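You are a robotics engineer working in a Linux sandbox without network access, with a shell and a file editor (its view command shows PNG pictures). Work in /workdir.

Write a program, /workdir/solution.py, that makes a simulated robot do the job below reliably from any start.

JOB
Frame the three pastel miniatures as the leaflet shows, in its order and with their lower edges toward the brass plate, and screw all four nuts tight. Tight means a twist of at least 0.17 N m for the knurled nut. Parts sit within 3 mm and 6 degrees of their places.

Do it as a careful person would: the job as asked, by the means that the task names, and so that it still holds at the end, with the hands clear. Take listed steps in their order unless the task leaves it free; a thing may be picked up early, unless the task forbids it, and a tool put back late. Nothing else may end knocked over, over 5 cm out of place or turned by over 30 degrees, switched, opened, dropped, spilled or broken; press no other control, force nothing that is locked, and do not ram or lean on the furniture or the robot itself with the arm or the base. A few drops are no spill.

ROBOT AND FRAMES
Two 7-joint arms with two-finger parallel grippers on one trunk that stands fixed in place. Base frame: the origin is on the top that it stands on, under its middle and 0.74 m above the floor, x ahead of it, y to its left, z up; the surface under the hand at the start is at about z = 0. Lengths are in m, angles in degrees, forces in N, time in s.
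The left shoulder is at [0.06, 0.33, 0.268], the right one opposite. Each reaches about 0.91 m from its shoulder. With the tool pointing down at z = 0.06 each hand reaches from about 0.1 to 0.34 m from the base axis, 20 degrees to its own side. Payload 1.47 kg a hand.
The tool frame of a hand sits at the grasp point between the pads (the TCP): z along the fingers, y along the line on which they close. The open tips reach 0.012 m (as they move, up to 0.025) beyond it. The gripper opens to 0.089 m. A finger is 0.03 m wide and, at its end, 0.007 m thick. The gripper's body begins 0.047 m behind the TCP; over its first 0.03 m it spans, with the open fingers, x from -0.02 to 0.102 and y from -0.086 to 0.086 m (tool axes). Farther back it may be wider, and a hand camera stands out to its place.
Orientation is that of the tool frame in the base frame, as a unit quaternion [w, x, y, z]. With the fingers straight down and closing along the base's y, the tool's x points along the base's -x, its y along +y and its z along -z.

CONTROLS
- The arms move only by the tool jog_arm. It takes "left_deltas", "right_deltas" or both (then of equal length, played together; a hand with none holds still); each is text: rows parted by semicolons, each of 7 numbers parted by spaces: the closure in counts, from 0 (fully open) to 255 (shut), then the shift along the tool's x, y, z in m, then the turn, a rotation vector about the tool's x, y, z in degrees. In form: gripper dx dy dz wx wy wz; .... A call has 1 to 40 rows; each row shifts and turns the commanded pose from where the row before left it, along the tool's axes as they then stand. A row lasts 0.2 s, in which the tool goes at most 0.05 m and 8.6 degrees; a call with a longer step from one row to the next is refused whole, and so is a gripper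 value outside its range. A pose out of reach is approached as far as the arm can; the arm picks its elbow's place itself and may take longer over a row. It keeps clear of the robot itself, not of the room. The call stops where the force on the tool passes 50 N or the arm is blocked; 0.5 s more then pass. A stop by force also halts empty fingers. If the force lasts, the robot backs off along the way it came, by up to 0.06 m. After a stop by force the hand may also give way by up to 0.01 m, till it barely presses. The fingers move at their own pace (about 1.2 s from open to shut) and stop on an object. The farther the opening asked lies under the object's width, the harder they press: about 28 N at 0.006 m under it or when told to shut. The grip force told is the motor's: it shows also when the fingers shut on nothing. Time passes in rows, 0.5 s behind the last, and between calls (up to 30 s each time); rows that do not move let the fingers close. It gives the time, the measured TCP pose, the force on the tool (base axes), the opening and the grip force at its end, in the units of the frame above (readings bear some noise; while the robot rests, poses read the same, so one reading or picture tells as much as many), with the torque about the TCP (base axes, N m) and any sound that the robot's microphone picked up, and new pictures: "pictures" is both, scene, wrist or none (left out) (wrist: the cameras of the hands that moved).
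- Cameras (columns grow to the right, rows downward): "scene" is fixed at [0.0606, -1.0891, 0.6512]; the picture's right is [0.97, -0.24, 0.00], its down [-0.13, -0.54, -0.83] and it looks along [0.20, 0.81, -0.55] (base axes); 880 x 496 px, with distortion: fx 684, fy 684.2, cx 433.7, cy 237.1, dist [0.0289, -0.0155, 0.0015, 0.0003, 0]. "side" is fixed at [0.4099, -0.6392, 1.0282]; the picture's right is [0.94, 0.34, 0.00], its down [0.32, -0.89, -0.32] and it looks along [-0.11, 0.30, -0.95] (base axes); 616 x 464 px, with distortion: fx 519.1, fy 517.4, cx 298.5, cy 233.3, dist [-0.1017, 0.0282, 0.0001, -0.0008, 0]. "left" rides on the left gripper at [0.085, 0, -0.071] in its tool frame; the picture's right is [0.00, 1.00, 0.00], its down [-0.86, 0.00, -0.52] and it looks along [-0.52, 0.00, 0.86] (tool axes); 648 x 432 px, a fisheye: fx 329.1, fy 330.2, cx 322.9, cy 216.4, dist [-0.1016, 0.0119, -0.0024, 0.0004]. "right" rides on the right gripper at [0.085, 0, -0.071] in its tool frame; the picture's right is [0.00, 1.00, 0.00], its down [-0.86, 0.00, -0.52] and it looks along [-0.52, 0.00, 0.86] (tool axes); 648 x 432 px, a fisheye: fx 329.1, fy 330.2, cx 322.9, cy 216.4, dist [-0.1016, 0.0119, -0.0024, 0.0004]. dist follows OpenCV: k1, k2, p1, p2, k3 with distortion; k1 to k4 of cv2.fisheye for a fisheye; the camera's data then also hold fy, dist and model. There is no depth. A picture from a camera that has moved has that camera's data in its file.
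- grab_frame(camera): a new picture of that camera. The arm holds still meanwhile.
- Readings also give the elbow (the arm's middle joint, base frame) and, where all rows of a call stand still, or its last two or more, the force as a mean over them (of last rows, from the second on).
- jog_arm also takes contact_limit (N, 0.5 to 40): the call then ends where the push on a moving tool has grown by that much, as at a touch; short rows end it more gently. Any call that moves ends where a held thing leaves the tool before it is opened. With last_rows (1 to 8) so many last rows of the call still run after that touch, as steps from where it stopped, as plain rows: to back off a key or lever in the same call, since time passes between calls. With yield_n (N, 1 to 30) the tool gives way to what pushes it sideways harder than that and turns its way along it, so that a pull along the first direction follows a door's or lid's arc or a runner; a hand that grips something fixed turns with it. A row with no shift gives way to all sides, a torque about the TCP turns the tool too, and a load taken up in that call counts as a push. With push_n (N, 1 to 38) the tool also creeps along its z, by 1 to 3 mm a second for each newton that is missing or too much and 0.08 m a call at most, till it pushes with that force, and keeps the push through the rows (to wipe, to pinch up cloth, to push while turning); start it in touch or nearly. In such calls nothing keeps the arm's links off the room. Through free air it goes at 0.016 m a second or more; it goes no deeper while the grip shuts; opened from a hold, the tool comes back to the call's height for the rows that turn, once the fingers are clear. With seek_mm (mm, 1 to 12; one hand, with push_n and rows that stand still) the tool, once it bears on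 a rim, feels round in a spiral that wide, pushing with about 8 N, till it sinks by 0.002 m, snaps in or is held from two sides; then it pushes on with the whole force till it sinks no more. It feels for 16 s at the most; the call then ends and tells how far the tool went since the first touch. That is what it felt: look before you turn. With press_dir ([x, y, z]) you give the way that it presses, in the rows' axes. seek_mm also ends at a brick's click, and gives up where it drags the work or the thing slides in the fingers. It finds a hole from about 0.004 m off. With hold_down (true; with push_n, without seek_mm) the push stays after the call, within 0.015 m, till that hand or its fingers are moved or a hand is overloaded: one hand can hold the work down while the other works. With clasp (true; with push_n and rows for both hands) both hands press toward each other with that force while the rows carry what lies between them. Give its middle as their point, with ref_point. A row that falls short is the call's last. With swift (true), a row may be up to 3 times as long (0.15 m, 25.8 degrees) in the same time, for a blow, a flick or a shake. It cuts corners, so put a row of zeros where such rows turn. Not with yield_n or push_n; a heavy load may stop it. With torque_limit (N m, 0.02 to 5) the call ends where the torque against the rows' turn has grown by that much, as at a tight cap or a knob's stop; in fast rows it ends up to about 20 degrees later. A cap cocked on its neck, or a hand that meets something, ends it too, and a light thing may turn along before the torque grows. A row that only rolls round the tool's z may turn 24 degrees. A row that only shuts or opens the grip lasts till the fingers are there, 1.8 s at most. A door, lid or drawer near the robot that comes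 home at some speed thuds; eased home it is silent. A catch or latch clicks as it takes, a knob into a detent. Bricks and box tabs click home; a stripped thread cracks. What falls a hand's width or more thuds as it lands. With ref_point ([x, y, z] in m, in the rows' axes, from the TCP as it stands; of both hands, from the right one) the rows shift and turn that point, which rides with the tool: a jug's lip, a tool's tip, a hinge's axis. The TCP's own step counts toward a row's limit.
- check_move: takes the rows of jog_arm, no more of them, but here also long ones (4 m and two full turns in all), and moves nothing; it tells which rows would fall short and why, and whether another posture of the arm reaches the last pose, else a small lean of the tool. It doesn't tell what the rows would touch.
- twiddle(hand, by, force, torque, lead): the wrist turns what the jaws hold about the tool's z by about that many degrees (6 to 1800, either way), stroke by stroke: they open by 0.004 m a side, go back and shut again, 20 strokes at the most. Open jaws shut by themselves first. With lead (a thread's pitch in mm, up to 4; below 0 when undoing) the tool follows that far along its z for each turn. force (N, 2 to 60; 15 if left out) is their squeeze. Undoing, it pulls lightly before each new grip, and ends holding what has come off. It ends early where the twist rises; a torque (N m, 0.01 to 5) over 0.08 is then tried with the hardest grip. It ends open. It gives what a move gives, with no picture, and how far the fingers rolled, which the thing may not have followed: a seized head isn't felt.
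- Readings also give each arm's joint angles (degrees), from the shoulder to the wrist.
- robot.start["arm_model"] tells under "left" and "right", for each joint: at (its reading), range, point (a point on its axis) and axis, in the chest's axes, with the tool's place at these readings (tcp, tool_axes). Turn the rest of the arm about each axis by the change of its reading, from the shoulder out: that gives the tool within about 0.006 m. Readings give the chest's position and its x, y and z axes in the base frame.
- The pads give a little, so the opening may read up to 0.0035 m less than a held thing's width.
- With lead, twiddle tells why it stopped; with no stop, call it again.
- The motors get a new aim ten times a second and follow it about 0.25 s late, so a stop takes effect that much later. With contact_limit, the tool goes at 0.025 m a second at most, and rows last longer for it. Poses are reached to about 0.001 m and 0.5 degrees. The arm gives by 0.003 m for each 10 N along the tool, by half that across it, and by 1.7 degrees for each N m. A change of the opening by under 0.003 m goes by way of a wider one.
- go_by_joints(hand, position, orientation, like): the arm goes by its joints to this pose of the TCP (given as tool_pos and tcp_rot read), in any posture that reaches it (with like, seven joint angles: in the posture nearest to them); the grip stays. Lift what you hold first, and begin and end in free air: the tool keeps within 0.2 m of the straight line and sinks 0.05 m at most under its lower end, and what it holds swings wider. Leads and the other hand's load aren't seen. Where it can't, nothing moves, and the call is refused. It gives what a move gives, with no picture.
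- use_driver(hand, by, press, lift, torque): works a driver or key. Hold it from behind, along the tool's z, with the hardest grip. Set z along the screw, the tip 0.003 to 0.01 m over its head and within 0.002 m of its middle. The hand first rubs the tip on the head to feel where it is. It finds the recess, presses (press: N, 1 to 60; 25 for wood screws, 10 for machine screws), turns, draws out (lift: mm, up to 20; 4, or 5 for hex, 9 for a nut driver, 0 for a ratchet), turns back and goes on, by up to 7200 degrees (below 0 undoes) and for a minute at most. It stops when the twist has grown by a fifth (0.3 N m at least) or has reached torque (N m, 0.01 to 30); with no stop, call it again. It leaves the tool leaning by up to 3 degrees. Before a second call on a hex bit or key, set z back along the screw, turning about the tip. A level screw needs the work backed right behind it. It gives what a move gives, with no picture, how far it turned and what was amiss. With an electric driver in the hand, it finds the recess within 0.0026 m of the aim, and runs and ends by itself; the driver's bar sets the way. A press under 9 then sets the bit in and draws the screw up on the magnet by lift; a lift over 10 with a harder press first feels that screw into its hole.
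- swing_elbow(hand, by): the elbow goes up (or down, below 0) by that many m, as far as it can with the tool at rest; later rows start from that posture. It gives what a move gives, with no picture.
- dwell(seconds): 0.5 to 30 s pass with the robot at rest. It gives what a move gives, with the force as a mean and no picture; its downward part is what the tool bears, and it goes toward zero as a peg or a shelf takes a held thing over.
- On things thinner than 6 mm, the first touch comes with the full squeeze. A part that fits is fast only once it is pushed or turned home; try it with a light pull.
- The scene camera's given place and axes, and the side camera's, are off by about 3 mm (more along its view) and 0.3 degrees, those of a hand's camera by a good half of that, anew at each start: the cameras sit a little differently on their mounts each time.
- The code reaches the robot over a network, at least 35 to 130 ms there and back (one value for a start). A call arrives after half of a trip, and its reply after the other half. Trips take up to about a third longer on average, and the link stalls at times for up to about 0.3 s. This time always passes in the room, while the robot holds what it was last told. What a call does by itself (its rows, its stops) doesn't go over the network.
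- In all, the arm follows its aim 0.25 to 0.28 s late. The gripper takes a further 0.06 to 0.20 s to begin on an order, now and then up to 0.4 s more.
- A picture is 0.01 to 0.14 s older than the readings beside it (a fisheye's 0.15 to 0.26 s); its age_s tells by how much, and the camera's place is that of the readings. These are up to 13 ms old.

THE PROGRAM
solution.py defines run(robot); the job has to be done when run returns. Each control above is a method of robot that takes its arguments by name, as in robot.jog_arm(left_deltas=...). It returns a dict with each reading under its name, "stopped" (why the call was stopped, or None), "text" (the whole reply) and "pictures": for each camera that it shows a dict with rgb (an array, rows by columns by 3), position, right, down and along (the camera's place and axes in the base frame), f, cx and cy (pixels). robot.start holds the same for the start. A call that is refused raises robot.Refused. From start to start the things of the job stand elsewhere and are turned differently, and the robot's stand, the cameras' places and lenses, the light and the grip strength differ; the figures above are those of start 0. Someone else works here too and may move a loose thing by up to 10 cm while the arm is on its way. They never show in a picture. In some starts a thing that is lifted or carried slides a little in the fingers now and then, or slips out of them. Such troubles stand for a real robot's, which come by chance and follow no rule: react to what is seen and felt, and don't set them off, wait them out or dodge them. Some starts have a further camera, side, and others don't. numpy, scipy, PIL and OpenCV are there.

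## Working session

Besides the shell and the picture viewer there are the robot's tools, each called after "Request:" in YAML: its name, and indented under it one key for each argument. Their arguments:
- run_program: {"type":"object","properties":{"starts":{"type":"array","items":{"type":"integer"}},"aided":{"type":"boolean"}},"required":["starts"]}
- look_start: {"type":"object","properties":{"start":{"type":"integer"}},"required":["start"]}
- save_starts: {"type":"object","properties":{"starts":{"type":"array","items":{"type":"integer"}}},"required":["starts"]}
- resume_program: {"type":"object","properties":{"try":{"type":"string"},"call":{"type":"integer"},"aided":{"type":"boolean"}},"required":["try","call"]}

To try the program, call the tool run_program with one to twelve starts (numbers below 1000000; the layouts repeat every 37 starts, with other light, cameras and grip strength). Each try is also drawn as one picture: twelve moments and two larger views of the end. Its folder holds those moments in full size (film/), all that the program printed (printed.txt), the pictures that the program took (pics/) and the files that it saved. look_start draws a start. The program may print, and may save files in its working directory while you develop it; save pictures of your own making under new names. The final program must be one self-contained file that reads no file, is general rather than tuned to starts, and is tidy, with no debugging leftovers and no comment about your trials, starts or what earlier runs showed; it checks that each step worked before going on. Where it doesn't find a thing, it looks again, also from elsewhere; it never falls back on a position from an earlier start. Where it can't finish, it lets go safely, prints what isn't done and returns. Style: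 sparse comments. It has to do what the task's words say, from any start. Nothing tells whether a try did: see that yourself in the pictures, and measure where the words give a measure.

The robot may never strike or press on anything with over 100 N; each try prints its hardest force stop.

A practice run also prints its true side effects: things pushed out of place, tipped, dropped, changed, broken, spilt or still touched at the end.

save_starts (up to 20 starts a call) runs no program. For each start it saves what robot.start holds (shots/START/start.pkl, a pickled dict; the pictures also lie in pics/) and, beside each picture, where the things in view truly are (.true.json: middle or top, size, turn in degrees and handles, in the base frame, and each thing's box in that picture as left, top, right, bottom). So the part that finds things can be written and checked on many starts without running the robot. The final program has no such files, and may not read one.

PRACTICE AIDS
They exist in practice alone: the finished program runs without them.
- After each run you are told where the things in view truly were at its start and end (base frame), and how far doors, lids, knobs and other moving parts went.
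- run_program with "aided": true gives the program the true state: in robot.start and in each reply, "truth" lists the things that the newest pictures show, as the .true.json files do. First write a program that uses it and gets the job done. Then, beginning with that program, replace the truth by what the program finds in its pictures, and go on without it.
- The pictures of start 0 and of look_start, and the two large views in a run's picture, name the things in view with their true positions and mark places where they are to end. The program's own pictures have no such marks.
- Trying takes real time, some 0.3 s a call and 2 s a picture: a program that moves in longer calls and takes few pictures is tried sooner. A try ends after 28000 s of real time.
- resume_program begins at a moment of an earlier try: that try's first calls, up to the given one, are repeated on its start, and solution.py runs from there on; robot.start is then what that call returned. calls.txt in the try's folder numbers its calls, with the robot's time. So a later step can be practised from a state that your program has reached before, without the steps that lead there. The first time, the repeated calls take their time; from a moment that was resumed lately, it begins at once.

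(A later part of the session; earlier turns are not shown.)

```bash
cd /workdir; mkdir -p dev v; cat > dev/mont.py <<'E'
import sys, cv2, numpy as np
def mont(files, cols, out, scale=1.0, labels=None):
    ims=[]
    for i,f in enumerate(files):
        im=cv2.imread(f) if isinstance(f,str) else f
        if im is None: im=np.zeros((100,100,3),np.uint8)
        im=cv2.resize(im,None,fx=scale,fy=scale,interpolation=cv2.INTER_AREA if scale<1 else cv2.INTER_CUBIC)
        if labels: cv2.putText(im,str(labels[i]),(4,16),0,0.55,(0,255,255),1,cv2.LINE_AA)
        ims.append(im)
    h=max(i.shape[0] for i in ims); w=max(i.shape[1] for i in ims)
    rows=(len(ims)+cols-1)//cols
    M=np.zeros((rows*h,cols*w,3),np.uint8)
    for i,im in enumerate(ims):
        r,c=divmod(i,cols); M[r*h:r*h+im.shape[0],c*w:c*w+im.shape[1]]=im
    cv2.imwrite(out,M)
if __name__=='__main__':
    out=sys.argv[1]; cols=int(sys.argv[2]); sc=float(sys.argv[3]); fs=sys.argv[4:]
    mont(fs,cols,out,sc,[f.split('/')[-1][:-4] if 'shots' not in f else f.split('/')[1] for f in fs])
E
python3 dev/mont.py v/m1.png 3 0.7 $(for i in 0 1 2 3 4 5 6 7 8 9 10 11; do echo shots/$i/pics/000_scene.png; done)
python3 - <<'E'
import json,pickle,glob
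for s in range(40):
    T={}
    d=pickle.load(open(f'shots/{s}/start.pkl','rb'))
    best=[]
    for f in glob.glob(f'shots/{s}/pics/*.true.json'):
        for t in json.load(open(f))['things']:
            T[(t['name'],tuple(t['centre']))]=t
    print(s,list(d['pictures']),d['left_tool_pos'],d['left_tcp_rot'],d['right_tool_pos'],d['right_tcp_rot'],d['chest position'])
    print('   ',' | '.join(f"{k[0].split()[0] if 'fram' not in k[0] else k[0].split()[1]} {k[1][0]:.3f} {k[1][1]:.3f} {k[1][2]:.3f} {t['yaw']:.0f}"+(f" T{t['tilt']}" if t['tilt'] else '') for k,t in sorted(T.items())))
E
```

```text
0 ['scene', 'right', 'left', 'side'] [0.4543, -0.0886, 0.2664] [0.0, 0.0, 1.0, 0.0] [0.0685, -0.7305, 0.3249] [0.0, 0.0, 1.0, 0.0] [0.0, -0.0, 0.2681]
    acrylic 0.373 0.025 0.040 0 | birch 0.252 -0.145 0.016 -100 | back 0.428 -0.250 0.030 -90 | work 0.373 -0.250 0.019 -90 | knurled 0.192 -0.539 0.008 -121 | knurled 0.208 -0.348 0.008 40 | knurled 0.296 -0.593 0.018 -168 | knurled 0.441 -0.408 0.018 -7 | leaflet 0.643 -0.252 0.133 -92 | moonlight 0.288 -0.250 0.016 -90 | spacer 0.265 -0.446 0.017 31 | spacer 0.444 -0.559 0.017 -103 | sunset 0.184 -0.234 0.011 -121 T7
1 ['scene', 'right', 'left', 'side'] [0.3688, 0.1319, 0.3533] [0.0, 0.0, 1.0, 0.0] [0.4235, -0.1864, 0.2557] [0.0, -0.001, 1.0, 0.0] [0.0001, -0.0001, 0.2681]
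    acrylic 0.373 0.425 0.040 0 | birch 0.315 0.200 0.016 178 | back 0.428 0.150 0.030 -90 | work 0.373 0.150 0.019 -90 | knurled 0.189 0.001 0.008 -73 | knurled 0.297 -0.071 0.018 36 | knurled 0.355 -0.211 0.018 -29 | knurled 0.408 -0.196 0.018 -78 | leaflet 0.652 0.167 0.133 -90 | moonlight 0.187 0.130 0.011 -76 T7 | spacer 0.397 -0.070 0.017 -39 | spacer 0.524 -0.149 0.016 -103 T10 | sunset 0.173 -0.099 0.006 -179
2 ['scene', 'right', 'left', 'side'] [0.4538, -0.0909, 0.2864] [0.0, 0.0, 1.0, 0.0] [0.0685, -0.7303, 0.3052] [0.0, 0.0, 1.0, 0.0] [0.0001, 0.0, 0.2679]
    acrylic 0.373 0.025 0.040 0 | birch 0.215 -0.156 0.014 62 T11 | back 0.428 -0.250 0.030 -90 | work 0.373 -0.250 0.019 -90 | knurled 0.165 -0.458 0.008 83 | knurled 0.330 -0.587 0.018 6 | knurled 0.487 -0.559 0.018 -129 | knurled 0.518 -0.487 0.018 -3 | leaflet 0.648 -0.240 0.133 -90 | moonlight 0.272 -0.433 0.016 -116 | spacer 0.092 -0.536 0.007 -157 | spacer 0.427 -0.461 0.017 41 | sunset 0.218 -0.313 0.015 60 T11
3 ['scene', 'right', 'left', 'side'] [0.4298, 0.3171, 0.2955] [0.0, 0.0, 1.0, 0.0] [0.3839, -0.0764, 0.306] [0.0, 0.0, 1.0, 0.0] [0.0001, -0.0001, 0.2679]
    acrylic 0.373 0.425 0.040 0 | birch 0.341 0.519 0.016 -175 | back 0.428 0.150 0.030 -90 | work 0.373 0.150 0.019 -90 | knurled 0.177 0.171 0.008 -69 | knurled 0.224 -0.221 0.018 -117 | knurled 0.257 -0.132 0.018 16 | knurled 0.311 0.225 0.018 -121 | leaflet 0.652 0.131 0.133 -90 | moonlight 0.126 -0.072 0.006 61 | spacer 0.340 -0.202 0.017 6 | spacer 0.434 -0.196 0.017 54 | sunset 0.216 0.034 0.014 -102 T12
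4 ['scene', 'right', 'left', 'side'] [0.4627, -0.0148, 0.2632] [0.0, 0.0, 1.0, 0.0] [0.0685, -0.7304, 0.2808] [0.0, 0.0, 1.0, 0.0] [-0.0, -0.0001, 0.2679]
    acrylic 0.273 0.025 0.040 0 | birch 0.047 -0.488 0.006 29 | back 0.328 -0.250 0.030 -90 | work 0.273 -0.250 0.019 -90 | knurled 0.278 -0.536 0.018 2 | knurled 0.345 -0.454 0.018 7 | knurled 0.391 -0.572 0.018 -1 | knurled 0.434 -0.515 0.012 -68 T34 | leaflet 0.551 -0.270 0.133 -89 | moonlight 0.201 -0.195 0.016 108 | spacer 0.067 -0.177 0.007 155 | spacer 0.242 -0.625 0.017 53 | sunset 0.209 -0.291 0.016 -43
5 ['scene', 'right', 'left', 'side'] [0.3862, -0.0646, 0.3027] [0.0, 0.0, 1.0, 0.0] [0.4053, -0.4962, 0.2862] [0.0, 0.0, 1.0, 0.0] [-0.0002, -0.0, 0.2679]
    acrylic 0.317 -0.072 0.040 45 | birch 0.342 -0.183 0.016 126 | back 0.550 -0.228 0.030 -45 | work 0.511 -0.267 0.019 -45 | knurled 0.546 -0.544 0.008 -130 | knurled 0.617 -0.578 0.018 -67 | knurled 0.643 -0.375 0.018 57 | knurled 0.694 -0.572 0.018 12 | leaflet 0.712 -0.088 0.133 -47 | moonlight 0.456 -0.360 0.016 7 | spacer 0.735 -0.401 0.017 -64 | spacer 0.805 -0.407 0.017 -42 | sunset 0.311 -0.324 0.011 -17 T7
6 ['scene', 'right', 'left', 'side'] [0.4334, 0.1624, 0.2996] [0.0, 0.0, 1.0, 0.0] [0.4149, -0.2048, 0.2831] [0.0, 0.0, 1.0, 0.0] [-0.0001, 0.0002, 0.268]
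    acrylic 0.373 0.425 0.040 0 | birch 0.312 0.290 0.016 32 | back 0.428 0.150 0.030 -90 | work 0.373 0.150 0.019 -90 | knurled 0.213 -0.196 0.012 103 T36 | knurled 0.303 -0.042 0.018 -115 | knurled 0.359 -0.012 0.018 -54 | knurled 0.453 -0.040 0.018 -14 | leaflet 0.638 0.150 0.133 -90 | moonlight 0.215 0.111 0.013 -180 T17 | spacer 0.122 0.067 0.007 0 | spacer 0.463 -0.089 0.017 95 | sunset 0.391 -0.220 0.016 -21
7 ['scene', 'right', 'left', 'side'] [0.4585, -0.0628, 0.2281] [0.0, 0.0, 1.0, 0.0] [0.3886, -0.4587, 0.3257] [0.0, 0.0, 1.0, 0.0] [0.0001, 0.0, 0.2682]
    acrylic 0.373 0.075 0.040 0 | birch 0.229 -0.279 0.016 47 | back 0.428 -0.200 0.030 -90 | work 0.373 -0.200 0.019 -90 | knurled 0.311 -0.087 0.018 -97 | knurled 0.318 -0.485 0.018 -56 | knurled 0.357 -0.398 0.018 134 | knurled 0.411 -0.548 0.018 -59 | leaflet 0.642 -0.200 0.133 -91 | moonlight 0.141 -0.132 0.006 -28 | spacer 0.273 -0.550 0.017 -104 | spacer 0.485 -0.514 0.017 -177 | sunset 0.466 -0.397 0.016 125
8 ['scene', 'right', 'left', 'side'] [0.4624, -0.0187, 0.2793] [0.0, 0.0, 1.0, 0.0] [0.0686, -0.7301, 0.3508] [0.0, 0.0, 1.0, 0.0] [-0.0001, -0.0, 0.268]
    acrylic 0.373 0.025 0.040 0 | birch 0.190 -0.371 0.011 -20 T8 | back 0.428 -0.250 0.030 -90 | work 0.373 -0.250 0.019 -90 | knurled 0.253 -0.628 0.018 53 | knurled 0.295 -0.407 0.018 -16 | knurled 0.314 -0.195 0.018 -43 | knurled 0.483 -0.586 0.018 83 | leaflet 0.638 -0.250 0.133 -90 | moonlight 0.319 -0.283 0.016 7 | spacer 0.305 -0.567 0.017 176 | spacer 0.391 -0.559 0.017 -70 | sunset 0.233 -0.153 0.016 -144
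9 ['scene', 'right', 'left', 'side'] [0.454, -0.0899, 0.2542] [0.0, -0.001, 1.0, 0.0] [0.0686, -0.7304, 0.3463] [0.0, 0.0, 1.0, 0.0] [-0.0, 0.0, 0.2679]
    acrylic 0.373 0.025 0.040 0 | birch 0.307 -0.185 0.016 144 | back 0.428 -0.250 0.030 -90 | work 0.373 -0.250 0.019 -90 | knurled 0.180 -0.528 0.008 80 | knurled 0.199 -0.419 0.008 60 | knurled 0.350 -0.435 0.018 -143 | knurled 0.481 -0.429 0.018 150 | leaflet 0.645 -0.266 0.133 -92 | moonlight 0.219 -0.078 0.014 -1 T20 | spacer 0.208 -0.286 0.013 20 T14 | spacer 0.275 -0.526 0.017 -6 | sunset 0.483 -0.590 0.016 16
10 ['scene', 'right', 'left', 'side'] [0.4558, -0.0801, 0.2681] [0.0, 0.0, 1.0, 0.0] [0.0682, -0.7305, 0.3238] [0.0, 0.0, 1.0, 0.0] [0.0001, 0.0, 0.2681]
    acrylic 0.373 0.075 0.040 0 | birch 0.211 -0.040 0.014 54 T10 | back 0.428 -0.200 0.030 -90 | work 0.373 -0.200 0.019 -90 | knurled 0.204 -0.560 0.008 169 | knurled 0.214 -0.353 0.013 -98 T40 | knurled 0.303 -0.527 0.018 -57 | knurled 0.323 -0.382 0.018 -118 | leaflet 0.641 -0.195 0.133 -89 | moonlight 0.224 -0.181 0.016 -35 | spacer 0.388 -0.562 0.017 -162 | spacer 0.476 -0.498 0.017 175 | sunset 0.381 -0.456 0.016 -80
11 ['scene', 'right', 'left', 'side'] [0.4216, 0.191, 0.2639] [0.0, 0.0, 1.0, 0.0] [0.3559, -0.1633, 0.3248] [0.0, 0.0, 1.0, 0.0] [0.0001, -0.0001, 0.2679]
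    acrylic 0.373 0.425 0.040 0 | birch 0.380 0.523 0.016 -137 | back 0.428 0.150 0.030 -90 | work 0.373 0.150 0.019 -90 | knurled 0.181 -0.125 0.008 -83 | knurled 0.198 0.113 0.008 118 | knurled 0.209 -0.017 0.012 90 T90 | knurled 0.292 -0.013 0.018 167 | leaflet 0.641 0.155 0.133 -90 | moonlight 0.385 0.332 0.016 69 | spacer 0.250 -0.113 0.017 2 | spacer 0.409 -0.035 0.017 103 | sunset 0.295 -0.221 0.016 101
12 ['scene', 'right', 'left', 'side'] [0.462, -0.0278, 0.2913] [0.0, 0.0, 1.0, 0.0] [0.4378, -0.4679, 0.2686] [0.0, 0.0, 1.0, 0.0] [-0.0001, 0.0002, 0.2681]
    acrylic 0.317 -0.072 0.040 45 | birch 0.322 -0.264 0.016 -62 | back 0.550 -0.228 0.030 -45 | work 0.511 -0.267 0.019 -45 | knurled 0.619 -0.501 0.018 -9 | knurled 0.646 -0.596 0.018 140 | knurled 0.755 -0.488 0.018 80 | knurled 0.805 -0.337 0.013 -35 T42 | leaflet 0.698 -0.079 0.133 -45 | moonlight 0.535 -0.370 0.016 -126 | spacer 0.488 -0.552 0.007 9 | spacer 0.810 -0.484 0.017 42 | sunset 0.439 -0.442 0.011 -150 T9
13 ['scene', 'right', 'left', 'side'] [0.3874, -0.0576, 0.2999] [0.0, 0.0, 1.0, 0.0] [0.0683, -0.7302, 0.2864] [0.0, 0.0, 1.0, 0.0] [0.0, -0.0, 0.268]
    acrylic 0.373 0.025 0.040 0 | birch 0.198 -0.442 0.011 1 T11 | back 0.428 -0.250 0.030 -90 | work 0.373 -0.250 0.019 -90 | knurled 0.199 -0.589 0.008 -14 | knurled 0.201 -0.274 0.008 -168 | knurled 0.300 -0.287 0.018 171 | knurled 0.310 -0.424 0.018 -25 | leaflet 0.645 -0.259 0.133 -91 | moonlight 0.263 -0.078 0.016 -177 | spacer 0.314 -0.476 0.017 -95 | spacer 0.483 -0.575 0.017 157 | sunset 0.269 -0.184 0.016 117
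14 ['scene', 'right', 'left', 'side'] [0.4627, -0.0111, 0.3023] [0.0, 0.0, 1.0, 0.0] [0.0684, -0.7304, 0.2854] [0.0, 0.0, 1.0, 0.0] [-0.0001, -0.0001, 0.2681]
    acrylic 0.373 0.075 0.040 0 | birch 0.253 -0.289 0.016 103 | back 0.428 -0.200 0.030 -90 | work 0.373 -0.200 0.019 -90 | knurled 0.202 -0.467 0.008 -147 | knurled 0.274 -0.171 0.018 -122 | knurled 0.303 -0.392 0.018 -122 | knurled 0.480 -0.402 0.018 148 | leaflet 0.643 -0.195 0.133 -89 | moonlight 0.201 -0.384 0.012 -12 T10 | spacer 0.370 -0.443 0.017 -26 | spacer 0.511 -0.518 0.017 106 | sunset 0.224 -0.019 0.016 86
15 ['scene', 'right', 'left', 'side'] [0.3901, -0.0367, 0.3361] [0.0, 0.0, 1.0, 0.0] [0.3696, -0.5519, 0.3532] [0.0, 0.0, 1.0, 0.0] [-0.0001, 0.0, 0.2681]
    acrylic 0.373 0.025 0.040 0 | birch 0.191 -0.186 0.011 -40 T7 | back 0.428 -0.250 0.030 -90 | work 0.373 -0.250 0.019 -90 | knurled 0.215 -0.270 0.013 45 T42 | knurled 0.294 -0.291 0.018 -42 | knurled 0.312 -0.243 0.018 61 | knurled 0.321 -0.463 0.018 28 | leaflet 0.642 -0.249 0.133 -92 | moonlight 0.184 -0.471 0.011 39 T7 | spacer 0.422 -0.472 0.017 6 | spacer 0.475 -0.598 0.017 167 | sunset 0.358 -0.615 0.016 30
16 ['scene', 'right', 'left', 'side'] [0.454, -0.0904, 0.2884] [0.0, 0.0, 1.0, 0.0] [0.0686, -0.7306, 0.2574] [0.0, 0.0, 1.0, 0.0] [0.0001, 0.0001, 0.268]
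    acrylic 0.373 0.025 0.040 0 | birch 0.277 -0.356 0.016 -180 | back 0.428 -0.250 0.030 -90 | work 0.373 -0.250 0.019 -90 | knurled 0.171 -0.275 0.008 -93 | knurled 0.309 -0.284 0.018 108 | knurled 0.424 -0.599 0.018 90 | knurled 0.511 -0.566 0.018 80 | leaflet 0.647 -0.270 0.133 -89 | moonlight 0.206 -0.445 0.012 90 T11 | spacer 0.273 -0.491 0.017 -5 | spacer 0.374 -0.502 0.017 107 | sunset 0.210 -0.604 0.013 -173 T13
17 ['scene', 'right', 'left', 'side'] [0.3876, -0.057, 0.2871] [0.0, 0.0, 1.0, 0.0] [0.0683, -0.7303, 0.265] [0.0, 0.0, 1.0, 0.0] [0.0, -0.0001, 0.2681]
    acrylic 0.373 0.075 0.040 0 | birch 0.200 -0.074 0.011 -2 T11 | back 0.428 -0.200 0.030 -90 | work 0.373 -0.200 0.019 -90 | knurled 0.168 -0.421 0.008 -68 | knurled 0.201 -0.192 0.008 -118 | knurled 0.213 -0.425 0.012 79 T35 | knurled 0.260 -0.373 0.018 62 | leaflet 0.649 -0.178 0.133 -91 | moonlight 0.264 -0.281 0.016 -89 | spacer 0.392 -0.419 0.017 150 | spacer 0.435 -0.529 0.017 -91 | sunset 0.174 -0.511 0.006 -6
18 ['scene', 'right', 'left', 'side'] [0.4618, -0.0304, 0.3219] [0.0, 0.0, 1.0, 0.0] [0.0682, -0.7304, 0.2751] [0.0, 0.0, 1.0, 0.0] [-0.0, -0.0, 0.2678]
    acrylic 0.373 0.025 0.040 0 | birch 0.297 -0.102 0.016 126 | back 0.428 -0.250 0.030 -90 | work 0.373 -0.250 0.019 -90 | knurled 0.197 -0.386 0.008 112 | knurled 0.211 -0.505 0.012 112 T31 | knurled 0.433 -0.425 0.018 -33 | knurled 0.489 -0.559 0.018 -169 | leaflet 0.644 -0.243 0.133 -92 | moonlight 0.199 -0.158 0.011 -177 T11 | spacer 0.356 -0.607 0.017 82 | spacer 0.411 -0.517 0.017 -177 | sunset 0.280 -0.383 0.016 8
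19 ['scene', 'right', 'left', 'side'] [0.4088, 0.2167, 0.2738] [0.0, 0.0, 1.0, 0.0] [0.4224, -0.1889, 0.249] [0.0, 0.0, 1.0, 0.0] [-0.0001, -0.0001, 0.268]
    acrylic 0.373 0.425 0.040 0 | birch 0.191 0.154 0.011 -107 T8 | back 0.428 0.150 0.030 -90 | work 0.373 0.150 0.019 -90 | knurled 0.190 -0.134 0.008 145 | knurled 0.209 -0.085 0.008 166 | knurled 0.417 -0.099 0.018 72 | knurled 0.511 -0.098 0.018 134 | leaflet 0.644 0.111 0.133 -90 | moonlight 0.288 0.150 0.016 -90 | spacer 0.270 -0.003 0.017 77 | spacer 0.418 -0.032 0.017 87 | sunset 0.335 -0.127 0.016 -66
20 ['scene', 'right', 'left', 'side'] [0.4605, -0.0465, 0.228] [0.0, 0.0, 1.0, 0.0] [0.0683, -0.7303, 0.3573] [0.0, 0.0, 1.0, 0.0] [-0.0, -0.0, 0.2681]
    acrylic 0.373 0.025 0.040 0 | birch 0.289 -0.284 0.016 -50 | back 0.428 -0.250 0.030 -90 | work 0.373 -0.250 0.019 -90 | knurled 0.212 -0.583 0.012 41 T34 | knurled 0.236 -0.513 0.018 -70 | knurled 0.464 -0.555 0.018 -54 | knurled 0.483 -0.506 0.018 -151 | leaflet 0.643 -0.242 0.133 -89 | moonlight 0.275 -0.078 0.016 153 | spacer 0.143 -0.582 0.007 -167 | spacer 0.393 -0.560 0.017 162 | sunset 0.214 -0.391 0.013 -2 T16
21 ['scene', 'right', 'left', 'side'] [0.4625, -0.017, 0.2823] [0.0, 0.0, 1.0, 0.0] [0.1863, -0.7101, 0.3012] [0.0, 0.0, 1.0, 0.0] [-0.0001, 0.0001, 0.268]
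    acrylic 0.373 0.025 0.040 0 | birch 0.264 -0.122 0.016 -166 | back 0.428 -0.250 0.030 -90 | work 0.373 -0.250 0.019 -90 | knurled 0.267 -0.274 0.018 -164 | knurled 0.366 -0.558 0.018 -167 | knurled 0.431 -0.558 0.018 117 | knurled 0.476 -0.446 0.018 163 | leaflet 0.644 -0.245 0.133 -91 | moonlight 0.224 -0.412 0.016 -108 | spacer 0.146 -0.510 0.007 172 | spacer 0.507 -0.535 0.017 12 | sunset 0.188 -0.235 0.011 -139 T7
22 ['scene', 'right', 'left', 'side'] [0.5259, -0.0096, 0.2598] [0.0, 0.0, 1.0, 0.0] [0.0684, -0.7305, 0.3109] [0.0, 0.0, 1.0, 0.0] [-0.0001, 0.0, 0.2681]
    acrylic 0.373 0.025 0.040 0 | birch 0.265 -0.200 0.016 -32 | back 0.428 -0.250 0.030 -90 | work 0.373 -0.250 0.019 -90 | knurled 0.162 -0.534 0.008 7 | knurled 0.203 -0.594 0.008 -12 | knurled 0.225 -0.287 0.018 112 | knurled 0.337 -0.370 0.018 162 | leaflet 0.645 -0.235 0.133 -91 | moonlight 0.250 -0.360 0.016 -79 | spacer 0.277 -0.501 0.017 -145 | spacer 0.457 -0.458 0.017 -81 | sunset 0.284 -0.090 0.016 103
23 ['scene', 'right', 'left', 'side'] [0.3845, -0.0737, 0.3302] [0.0, 0.0, 1.0, 0.0] [0.434, -0.4616, 0.3348] [-0.001, 0.0, 1.0, 0.0] [-0.0002, 0.0, 0.268]
    acrylic 0.317 -0.072 0.040 45 | birch 0.327 -0.218 0.016 20 | back 0.550 -0.228 0.030 -45 | work 0.511 -0.267 0.019 -45 | knurled 0.424 -0.407 0.012 -102 T34 | knurled 0.453 -0.499 0.008 -10 | knurled 0.590 -0.410 0.018 135 | knurled 0.740 -0.399 0.018 -171 | leaflet 0.655 -0.030 0.133 -46 | moonlight 0.376 -0.324 0.016 -165 | spacer 0.517 -0.618 0.007 14 | spacer 0.709 -0.576 0.017 151 | sunset 0.501 -0.436 0.016 -152
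24 ['scene', 'right', 'left', 'side'] [0.3909, 0.2478, 0.3464] [0.001, 0.0, 1.0, 0.0] [0.3853, -0.0706, 0.2951] [0.0, 0.0, 1.0, 0.0] [-0.0, 0.0002, 0.2679]
    acrylic 0.373 0.425 0.040 0 | birch 0.162 0.153 0.006 -31 | back 0.428 0.150 0.030 -90 | work 0.373 0.150 0.019 -90 | knurled 0.197 -0.129 0.008 29 | knurled 0.275 0.128 0.018 -2 | knurled 0.317 0.222 0.018 167 | knurled 0.339 -0.083 0.018 -93 | leaflet 0.644 0.128 0.133 -90 | moonlight 0.149 0.007 0.006 11 | spacer 0.287 -0.221 0.017 163 | spacer 0.391 -0.224 0.017 -156 | sunset 0.308 0.043 0.016 -136
25 ['scene', 'right', 'left', 'side'] [0.3872, -0.0587, 0.3292] [0.0, 0.0, 1.0, 0.0] [0.0684, -0.7303, 0.3526] [0.0, 0.0, 1.0, 0.0] [-0.0001, -0.0001, 0.2681]
    acrylic 0.373 0.025 0.040 0 | birch 0.267 -0.069 0.016 178 | back 0.428 -0.250 0.030 -90 | work 0.373 -0.250 0.019 -90 | knurled 0.166 -0.518 0.008 140 | knurled 0.285 -0.268 0.018 -148 | knurled 0.324 -0.585 0.018 179 | knurled 0.455 -0.510 0.018 -17 | leaflet 0.638 -0.250 0.133 -90 | moonlight 0.392 -0.560 0.016 -170 | spacer 0.231 -0.584 0.017 -105 | spacer 0.337 -0.469 0.017 -69 | sunset 0.194 -0.428 0.011 -158 T8
26 ['scene', 'right', 'left', 'side'] [0.3901, -0.0348, 0.2853] [0.0, 0.0, 1.0, 0.0] [0.3887, -0.5319, 0.3137] [0.0, 0.0, 1.0, 0.0] [-0.0001, -0.0002, 0.2679]
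    acrylic 0.317 -0.072 0.040 45 | birch 0.379 -0.474 0.006 -64 | back 0.550 -0.228 0.030 -45 | work 0.511 -0.267 0.019 -45 | knurled 0.376 -0.274 0.018 15 | knurled 0.381 -0.347 0.018 -134 | knurled 0.744 -0.325 0.018 78 | knurled 0.754 -0.546 0.018 66 | leaflet 0.698 -0.079 0.133 -45 | moonlight 0.563 -0.578 0.011 -178 T7 | spacer 0.513 -0.412 0.017 -87 | spacer 0.773 -0.432 0.017 146 | sunset 0.335 -0.187 0.016 116
27 ['scene', 'right', 'left', 'side'] [0.4625, -0.02, 0.3216] [0.0, 0.0, 1.0, 0.0] [0.4409, -0.4676, 0.3379] [0.0, 0.0, 1.0, 0.0] [0.0001, 0.0001, 0.2679]
    acrylic 0.317 -0.072 0.040 45 | birch 0.391 -0.267 0.016 -45 | back 0.550 -0.228 0.030 -45 | work 0.511 -0.267 0.019 -45 | knurled 0.309 -0.300 0.012 -46 T90 | knurled 0.431 -0.416 0.012 -146 T30 | knurled 0.459 -0.476 0.008 64 | knurled 0.747 -0.344 0.018 -125 | leaflet 0.688 -0.064 0.133 -46 | moonlight 0.413 -0.549 0.006 49 | spacer 0.590 -0.430 0.017 78 | spacer 0.745 -0.523 0.017 46 | sunset 0.609 -0.583 0.015 -114 T14
28 ['scene', 'right', 'left', 'side'] [0.3852, -0.0709, 0.3414] [0.0, 0.0, 1.0, 0.0] [0.4245, -0.5029, 0.2832] [0.0, 0.0, 1.0, 0.0] [0.0, 0.0001, 0.2679]
    acrylic 0.317 -0.072 0.040 45 | birch 0.322 -0.226 0.016 -40 | back 0.550 -0.228 0.030 -45 | work 0.511 -0.267 0.019 -45 | knurled 0.365 -0.272 0.018 42 | knurled 0.433 -0.434 0.008 166 | knurled 0.650 -0.351 0.018 55 | knurled 0.763 -0.548 0.018 32 | leaflet 0.683 -0.066 0.133 -45 | moonlight 0.548 -0.521 0.015 9 T12 | spacer 0.770 -0.466 0.017 126 | spacer 0.786 -0.339 0.017 129 | sunset 0.511 -0.387 0.016 -45
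29 ['scene', 'right', 'left', 'side'] [0.3905, -0.031, 0.3323] [0.002, 0.0, 1.0, -0.001] [0.0686, -0.7304, 0.3075] [0.0, 0.0, 1.0, 0.0] [0.0001, -0.0001, 0.2681]
    acrylic 0.373 0.025 0.040 0 | birch 0.299 -0.126 0.016 51 | back 0.428 -0.250 0.030 -90 | work 0.373 -0.250 0.019 -90 | knurled 0.188 -0.442 0.008 72 | knurled 0.267 -0.200 0.018 178 | knurled 0.323 -0.369 0.018 52 | knurled 0.452 -0.569 0.018 139 | leaflet 0.649 -0.225 0.133 -90 | moonlight 0.189 -0.282 0.011 -153 T8 | spacer 0.347 -0.627 0.017 -33 | spacer 0.500 -0.466 0.017 13 | sunset 0.186 -0.588 0.011 140 T7
30 ['scene', 'right', 'left', 'side'] [0.4566, -0.0761, 0.254] [0.0, 0.0, 1.0, 0.0] [0.0683, -0.7304, 0.3108] [0.0, 0.0, 1.0, 0.0] [-0.0, -0.0001, 0.2679]
    acrylic 0.373 0.025 0.040 0 | birch 0.230 -0.072 0.016 -94 | back 0.428 -0.250 0.030 -90 | work 0.373 -0.250 0.019 -90 | knurled 0.190 -0.510 0.008 45 | knurled 0.193 -0.292 0.008 -145 | knurled 0.204 -0.443 0.008 -157 | knurled 0.261 -0.392 0.018 0 | leaflet 0.645 -0.273 0.133 -88 | moonlight 0.167 -0.220 0.006 111 | spacer 0.388 -0.578 0.017 -4 | spacer 0.501 -0.483 0.017 17 | sunset 0.382 -0.438 0.016 -87
31 ['scene', 'right', 'left', 'side'] [0.4548, -0.0868, 0.2818] [0.0, 0.0, 1.0, 0.0] [0.4291, -0.4761, 0.253] [0.0, 0.0, 1.0, 0.0] [-0.0001, -0.0001, 0.2681]
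    acrylic 0.317 -0.072 0.040 45 | birch 0.460 -0.595 0.006 -155 | back 0.550 -0.228 0.030 -45 | work 0.511 -0.267 0.019 -45 | knurled 0.359 -0.312 0.018 44 | knurled 0.541 -0.343 0.018 59 | knurled 0.733 -0.546 0.018 20 | knurled 0.781 -0.349 0.018 72 | leaflet 0.698 -0.079 0.133 -45 | moonlight 0.670 -0.409 0.016 28 | spacer 0.620 -0.604 0.015 133 T8 | spacer 0.775 -0.489 0.017 77 | sunset 0.353 -0.439 0.006 101
32 ['scene', 'right', 'left', 'side'] [0.3879, 0.0534, 0.3309] [0.001, 0.0, 1.0, -0.001] [0.3808, -0.2625, 0.3273] [0.0, -0.001, 1.0, 0.0] [-0.0002, -0.0001, 0.2681]
    acrylic 0.373 0.425 0.040 0 | birch 0.324 0.313 0.016 3 | back 0.428 0.150 0.030 -90 | work 0.373 0.150 0.019 -90 | knurled 0.250 -0.180 0.018 118 | knurled 0.310 -0.088 0.018 172 | knurled 0.355 -0.066 0.018 -63 | knurled 0.435 -0.120 0.018 153 | leaflet 0.645 0.113 0.133 -90 | moonlight 0.225 0.019 0.016 -57 | spacer 0.378 -0.200 0.017 -7 | spacer 0.502 -0.085 0.017 -169 | sunset 0.141 -0.219 0.006 31
33 ['scene', 'right', 'left', 'side'] [0.4193, 0.3348, 0.2496] [0.0, -0.001, 1.0, 0.0] [0.3885, -0.0498, 0.2832] [0.0, 0.0, 1.0, 0.0] [0.0, 0.0, 0.268]
    acrylic 0.373 0.525 0.040 0 | birch 0.304 0.065 0.016 17 | back 0.428 0.250 0.030 -90 | work 0.373 0.250 0.019 -90 | knurled 0.162 0.150 0.008 -153 | knurled 0.204 -0.093 0.008 112 | knurled 0.313 -0.122 0.018 162 | knurled 0.414 -0.114 0.018 -137 | leaflet 0.641 0.188 0.133 -89 | moonlight 0.262 0.425 0.016 18 | spacer 0.221 -0.026 0.016 69 T10 | spacer 0.438 0.060 0.017 -117 | sunset 0.342 -0.063 0.016 -89
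34 ['scene', 'right', 'left', 'side'] [0.3858, -0.0668, 0.3171] [0.0, 0.0, 1.0, 0.0] [0.0683, -0.7305, 0.342] [0.0, 0.0, 1.0, 0.0] [-0.0002, -0.0, 0.268]
    acrylic 0.373 0.075 0.040 0 | birch 0.251 -0.133 0.016 -57 | back 0.428 -0.200 0.030 -90 | work 0.373 -0.200 0.019 -90 | knurled 0.183 -0.504 0.008 107 | knurled 0.238 -0.378 0.018 -107 | knurled 0.294 -0.435 0.018 16 | knurled 0.299 -0.537 0.018 -79 | leaflet 0.641 -0.218 0.133 -88 | moonlight 0.189 -0.244 0.011 -17 T8 | spacer 0.379 -0.518 0.017 180 | spacer 0.466 -0.528 0.017 -146 | sunset 0.318 -0.258 0.016 177
35 ['scene', 'right', 'left', 'side'] [0.4621, -0.0245, 0.2698] [0.0, 0.0, 1.0, 0.0] [0.0683, -0.7304, 0.3519] [0.0, 0.0, 1.0, 0.0] [0.0001, 0.0001, 0.268]
    acrylic 0.373 -0.025 0.040 0 | birch 0.260 -0.398 0.016 -90 | back 0.428 -0.300 0.030 -90 | work 0.373 -0.300 0.019 -90 | knurled 0.189 -0.606 0.008 -82 | knurled 0.319 -0.452 0.018 95 | knurled 0.332 -0.592 0.018 -55 | knurled 0.403 -0.467 0.018 74 | leaflet 0.642 -0.337 0.133 -88 | moonlight 0.242 -0.171 0.016 -65 | spacer 0.433 -0.505 0.017 -90 | spacer 0.473 -0.600 0.017 -154 | sunset 0.221 -0.477 0.015 -3 T20
36 ['scene', 'right', 'left', 'side'] [0.3841, -0.0753, 0.3174] [0.0, 0.0, 1.0, 0.0] [0.3706, -0.5226, 0.3013] [0.001, -0.001, 1.0, 0.0] [0.0, -0.0001, 0.268]
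    acrylic 0.373 0.025 0.040 0 | birch 0.214 -0.086 0.014 139 T11 | back 0.428 -0.250 0.030 -90 | work 0.373 -0.250 0.019 -90 | knurled 0.172 -0.275 0.008 119 | knurled 0.299 -0.223 0.018 -58 | knurled 0.312 -0.358 0.018 -165 | knurled 0.313 -0.402 0.018 -165 | leaflet 0.648 -0.231 0.133 -89 | moonlight 0.184 -0.184 0.011 65 T7 | spacer 0.437 -0.466 0.017 -79 | spacer 0.471 -0.560 0.017 48 | sunset 0.217 -0.363 0.014 60 T11
37 ['scene', 'right', 'left', 'side'] [0.386, -0.0665, 0.3391] [0.0, 0.0, 1.0, 0.0] [0.0682, -0.7305, 0.3231] [0.0, 0.0, 1.0, 0.0] [-0.0, -0.0001, 0.2681]
    acrylic 0.373 0.025 0.040 0 | birch 0.252 -0.145 0.016 -100 | back 0.428 -0.250 0.030 -90 | work 0.373 -0.250 0.019 -90 | knurled 0.192 -0.539 0.008 -121 | knurled 0.208 -0.348 0.008 40 | knurled 0.296 -0.593 0.018 -168 | knurled 0.441 -0.408 0.018 -7 | leaflet 0.643 -0.252 0.133 -92 | moonlight 0.288 -0.250 0.016 -90 | spacer 0.265 -0.446 0.017 31 | spacer 0.444 -0.559 0.017 -103 | sunset 0.184 -0.234 0.011 -121 T7
38 ['scene', 'right', 'left', 'side'] [0.4507, 0.1057, 0.264] [0.0, 0.0, 1.0, 0.0] [0.4238, -0.1857, 0.2794] [0.0, 0.0, 1.0, 0.0] [-0.0001, 0.0, 0.268]
    acrylic 0.373 0.425 0.040 0 | birch 0.315 0.200 0.016 178 | back 0.428 0.150 0.030 -90 | work 0.373 0.150 0.019 -90 | knurled 0.189 0.001 0.008 -73 | knurled 0.297 -0.071 0.018 36 | knurled 0.355 -0.211 0.018 -29 | knurled 0.408 -0.196 0.018 -78 | leaflet 0.652 0.167 0.133 -90 | moonlight 0.187 0.130 0.011 -76 T7 | spacer 0.397 -0.070 0.017 -39 | spacer 0.524 -0.149 0.016 -103 T10 | sunset 0.173 -0.099 0.006 -179
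39 ['scene', 'right', 'left', 'side'] [0.4628, -0.0121, 0.2911] [0.0, 0.0, 1.0, 0.0] [0.0684, -0.7303, 0.2902] [0.0, 0.0, 1.0, 0.0] [-0.0001, -0.0001, 0.2681]
    acrylic 0.373 0.025 0.040 0 | birch 0.215 -0.156 0.014 62 T11 | back 0.428 -0.250 0.030 -90 | work 0.373 -0.250 0.019 -90 | knurled 0.165 -0.458 0.008 83 | knurled 0.330 -0.587 0.018 6 | knurled 0.487 -0.559 0.018 -129 | knurled 0.518 -0.487 0.018 -3 | leaflet 0.648 -0.240 0.133 -90 | moonlight 0.272 -0.433 0.016 -116 | spacer 0.092 -0.536 0.007 -157 | spacer 0.427 -0.461 0.017 41 | sunset 0.218 -0.313 0.015 60 T11
```

View /workdir/v/m1.png

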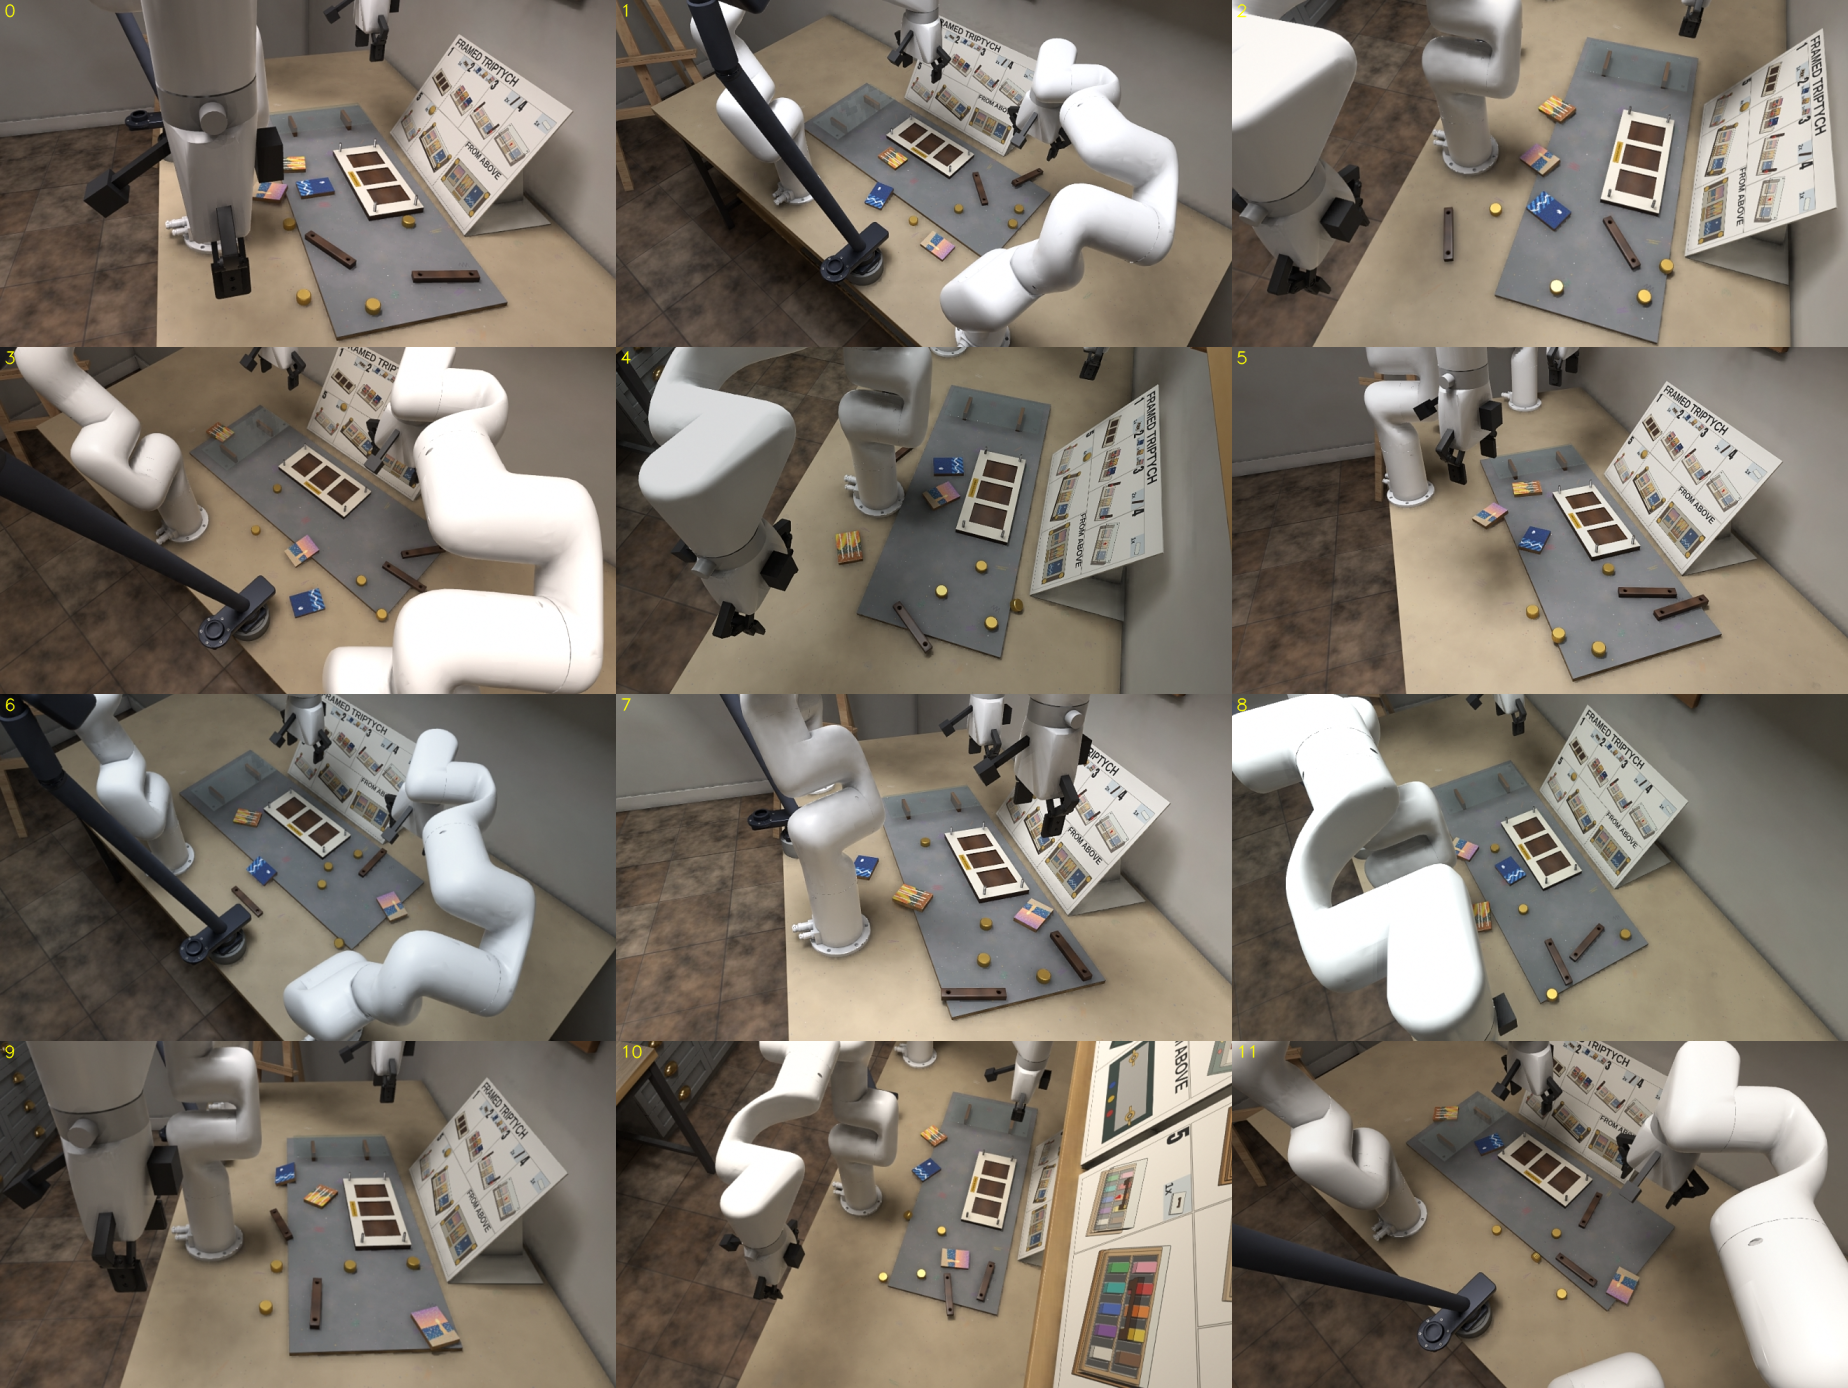

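```bash
cd /workdir; python3 dev/mont.py v/m2.png 4 0.75 $(for i in 1 2 3 4 5 6 7 8 9 10 11 12; do echo shots/$i/pics/000_side.png; done); python3 dev/mont.py v/m3.png 3 0.95 $(for i in 0 1 2 3 4 5 6 7 8 9 10 11; do echo shots/$i/pics/000_left.png; done)
```

```text
(no output)
```

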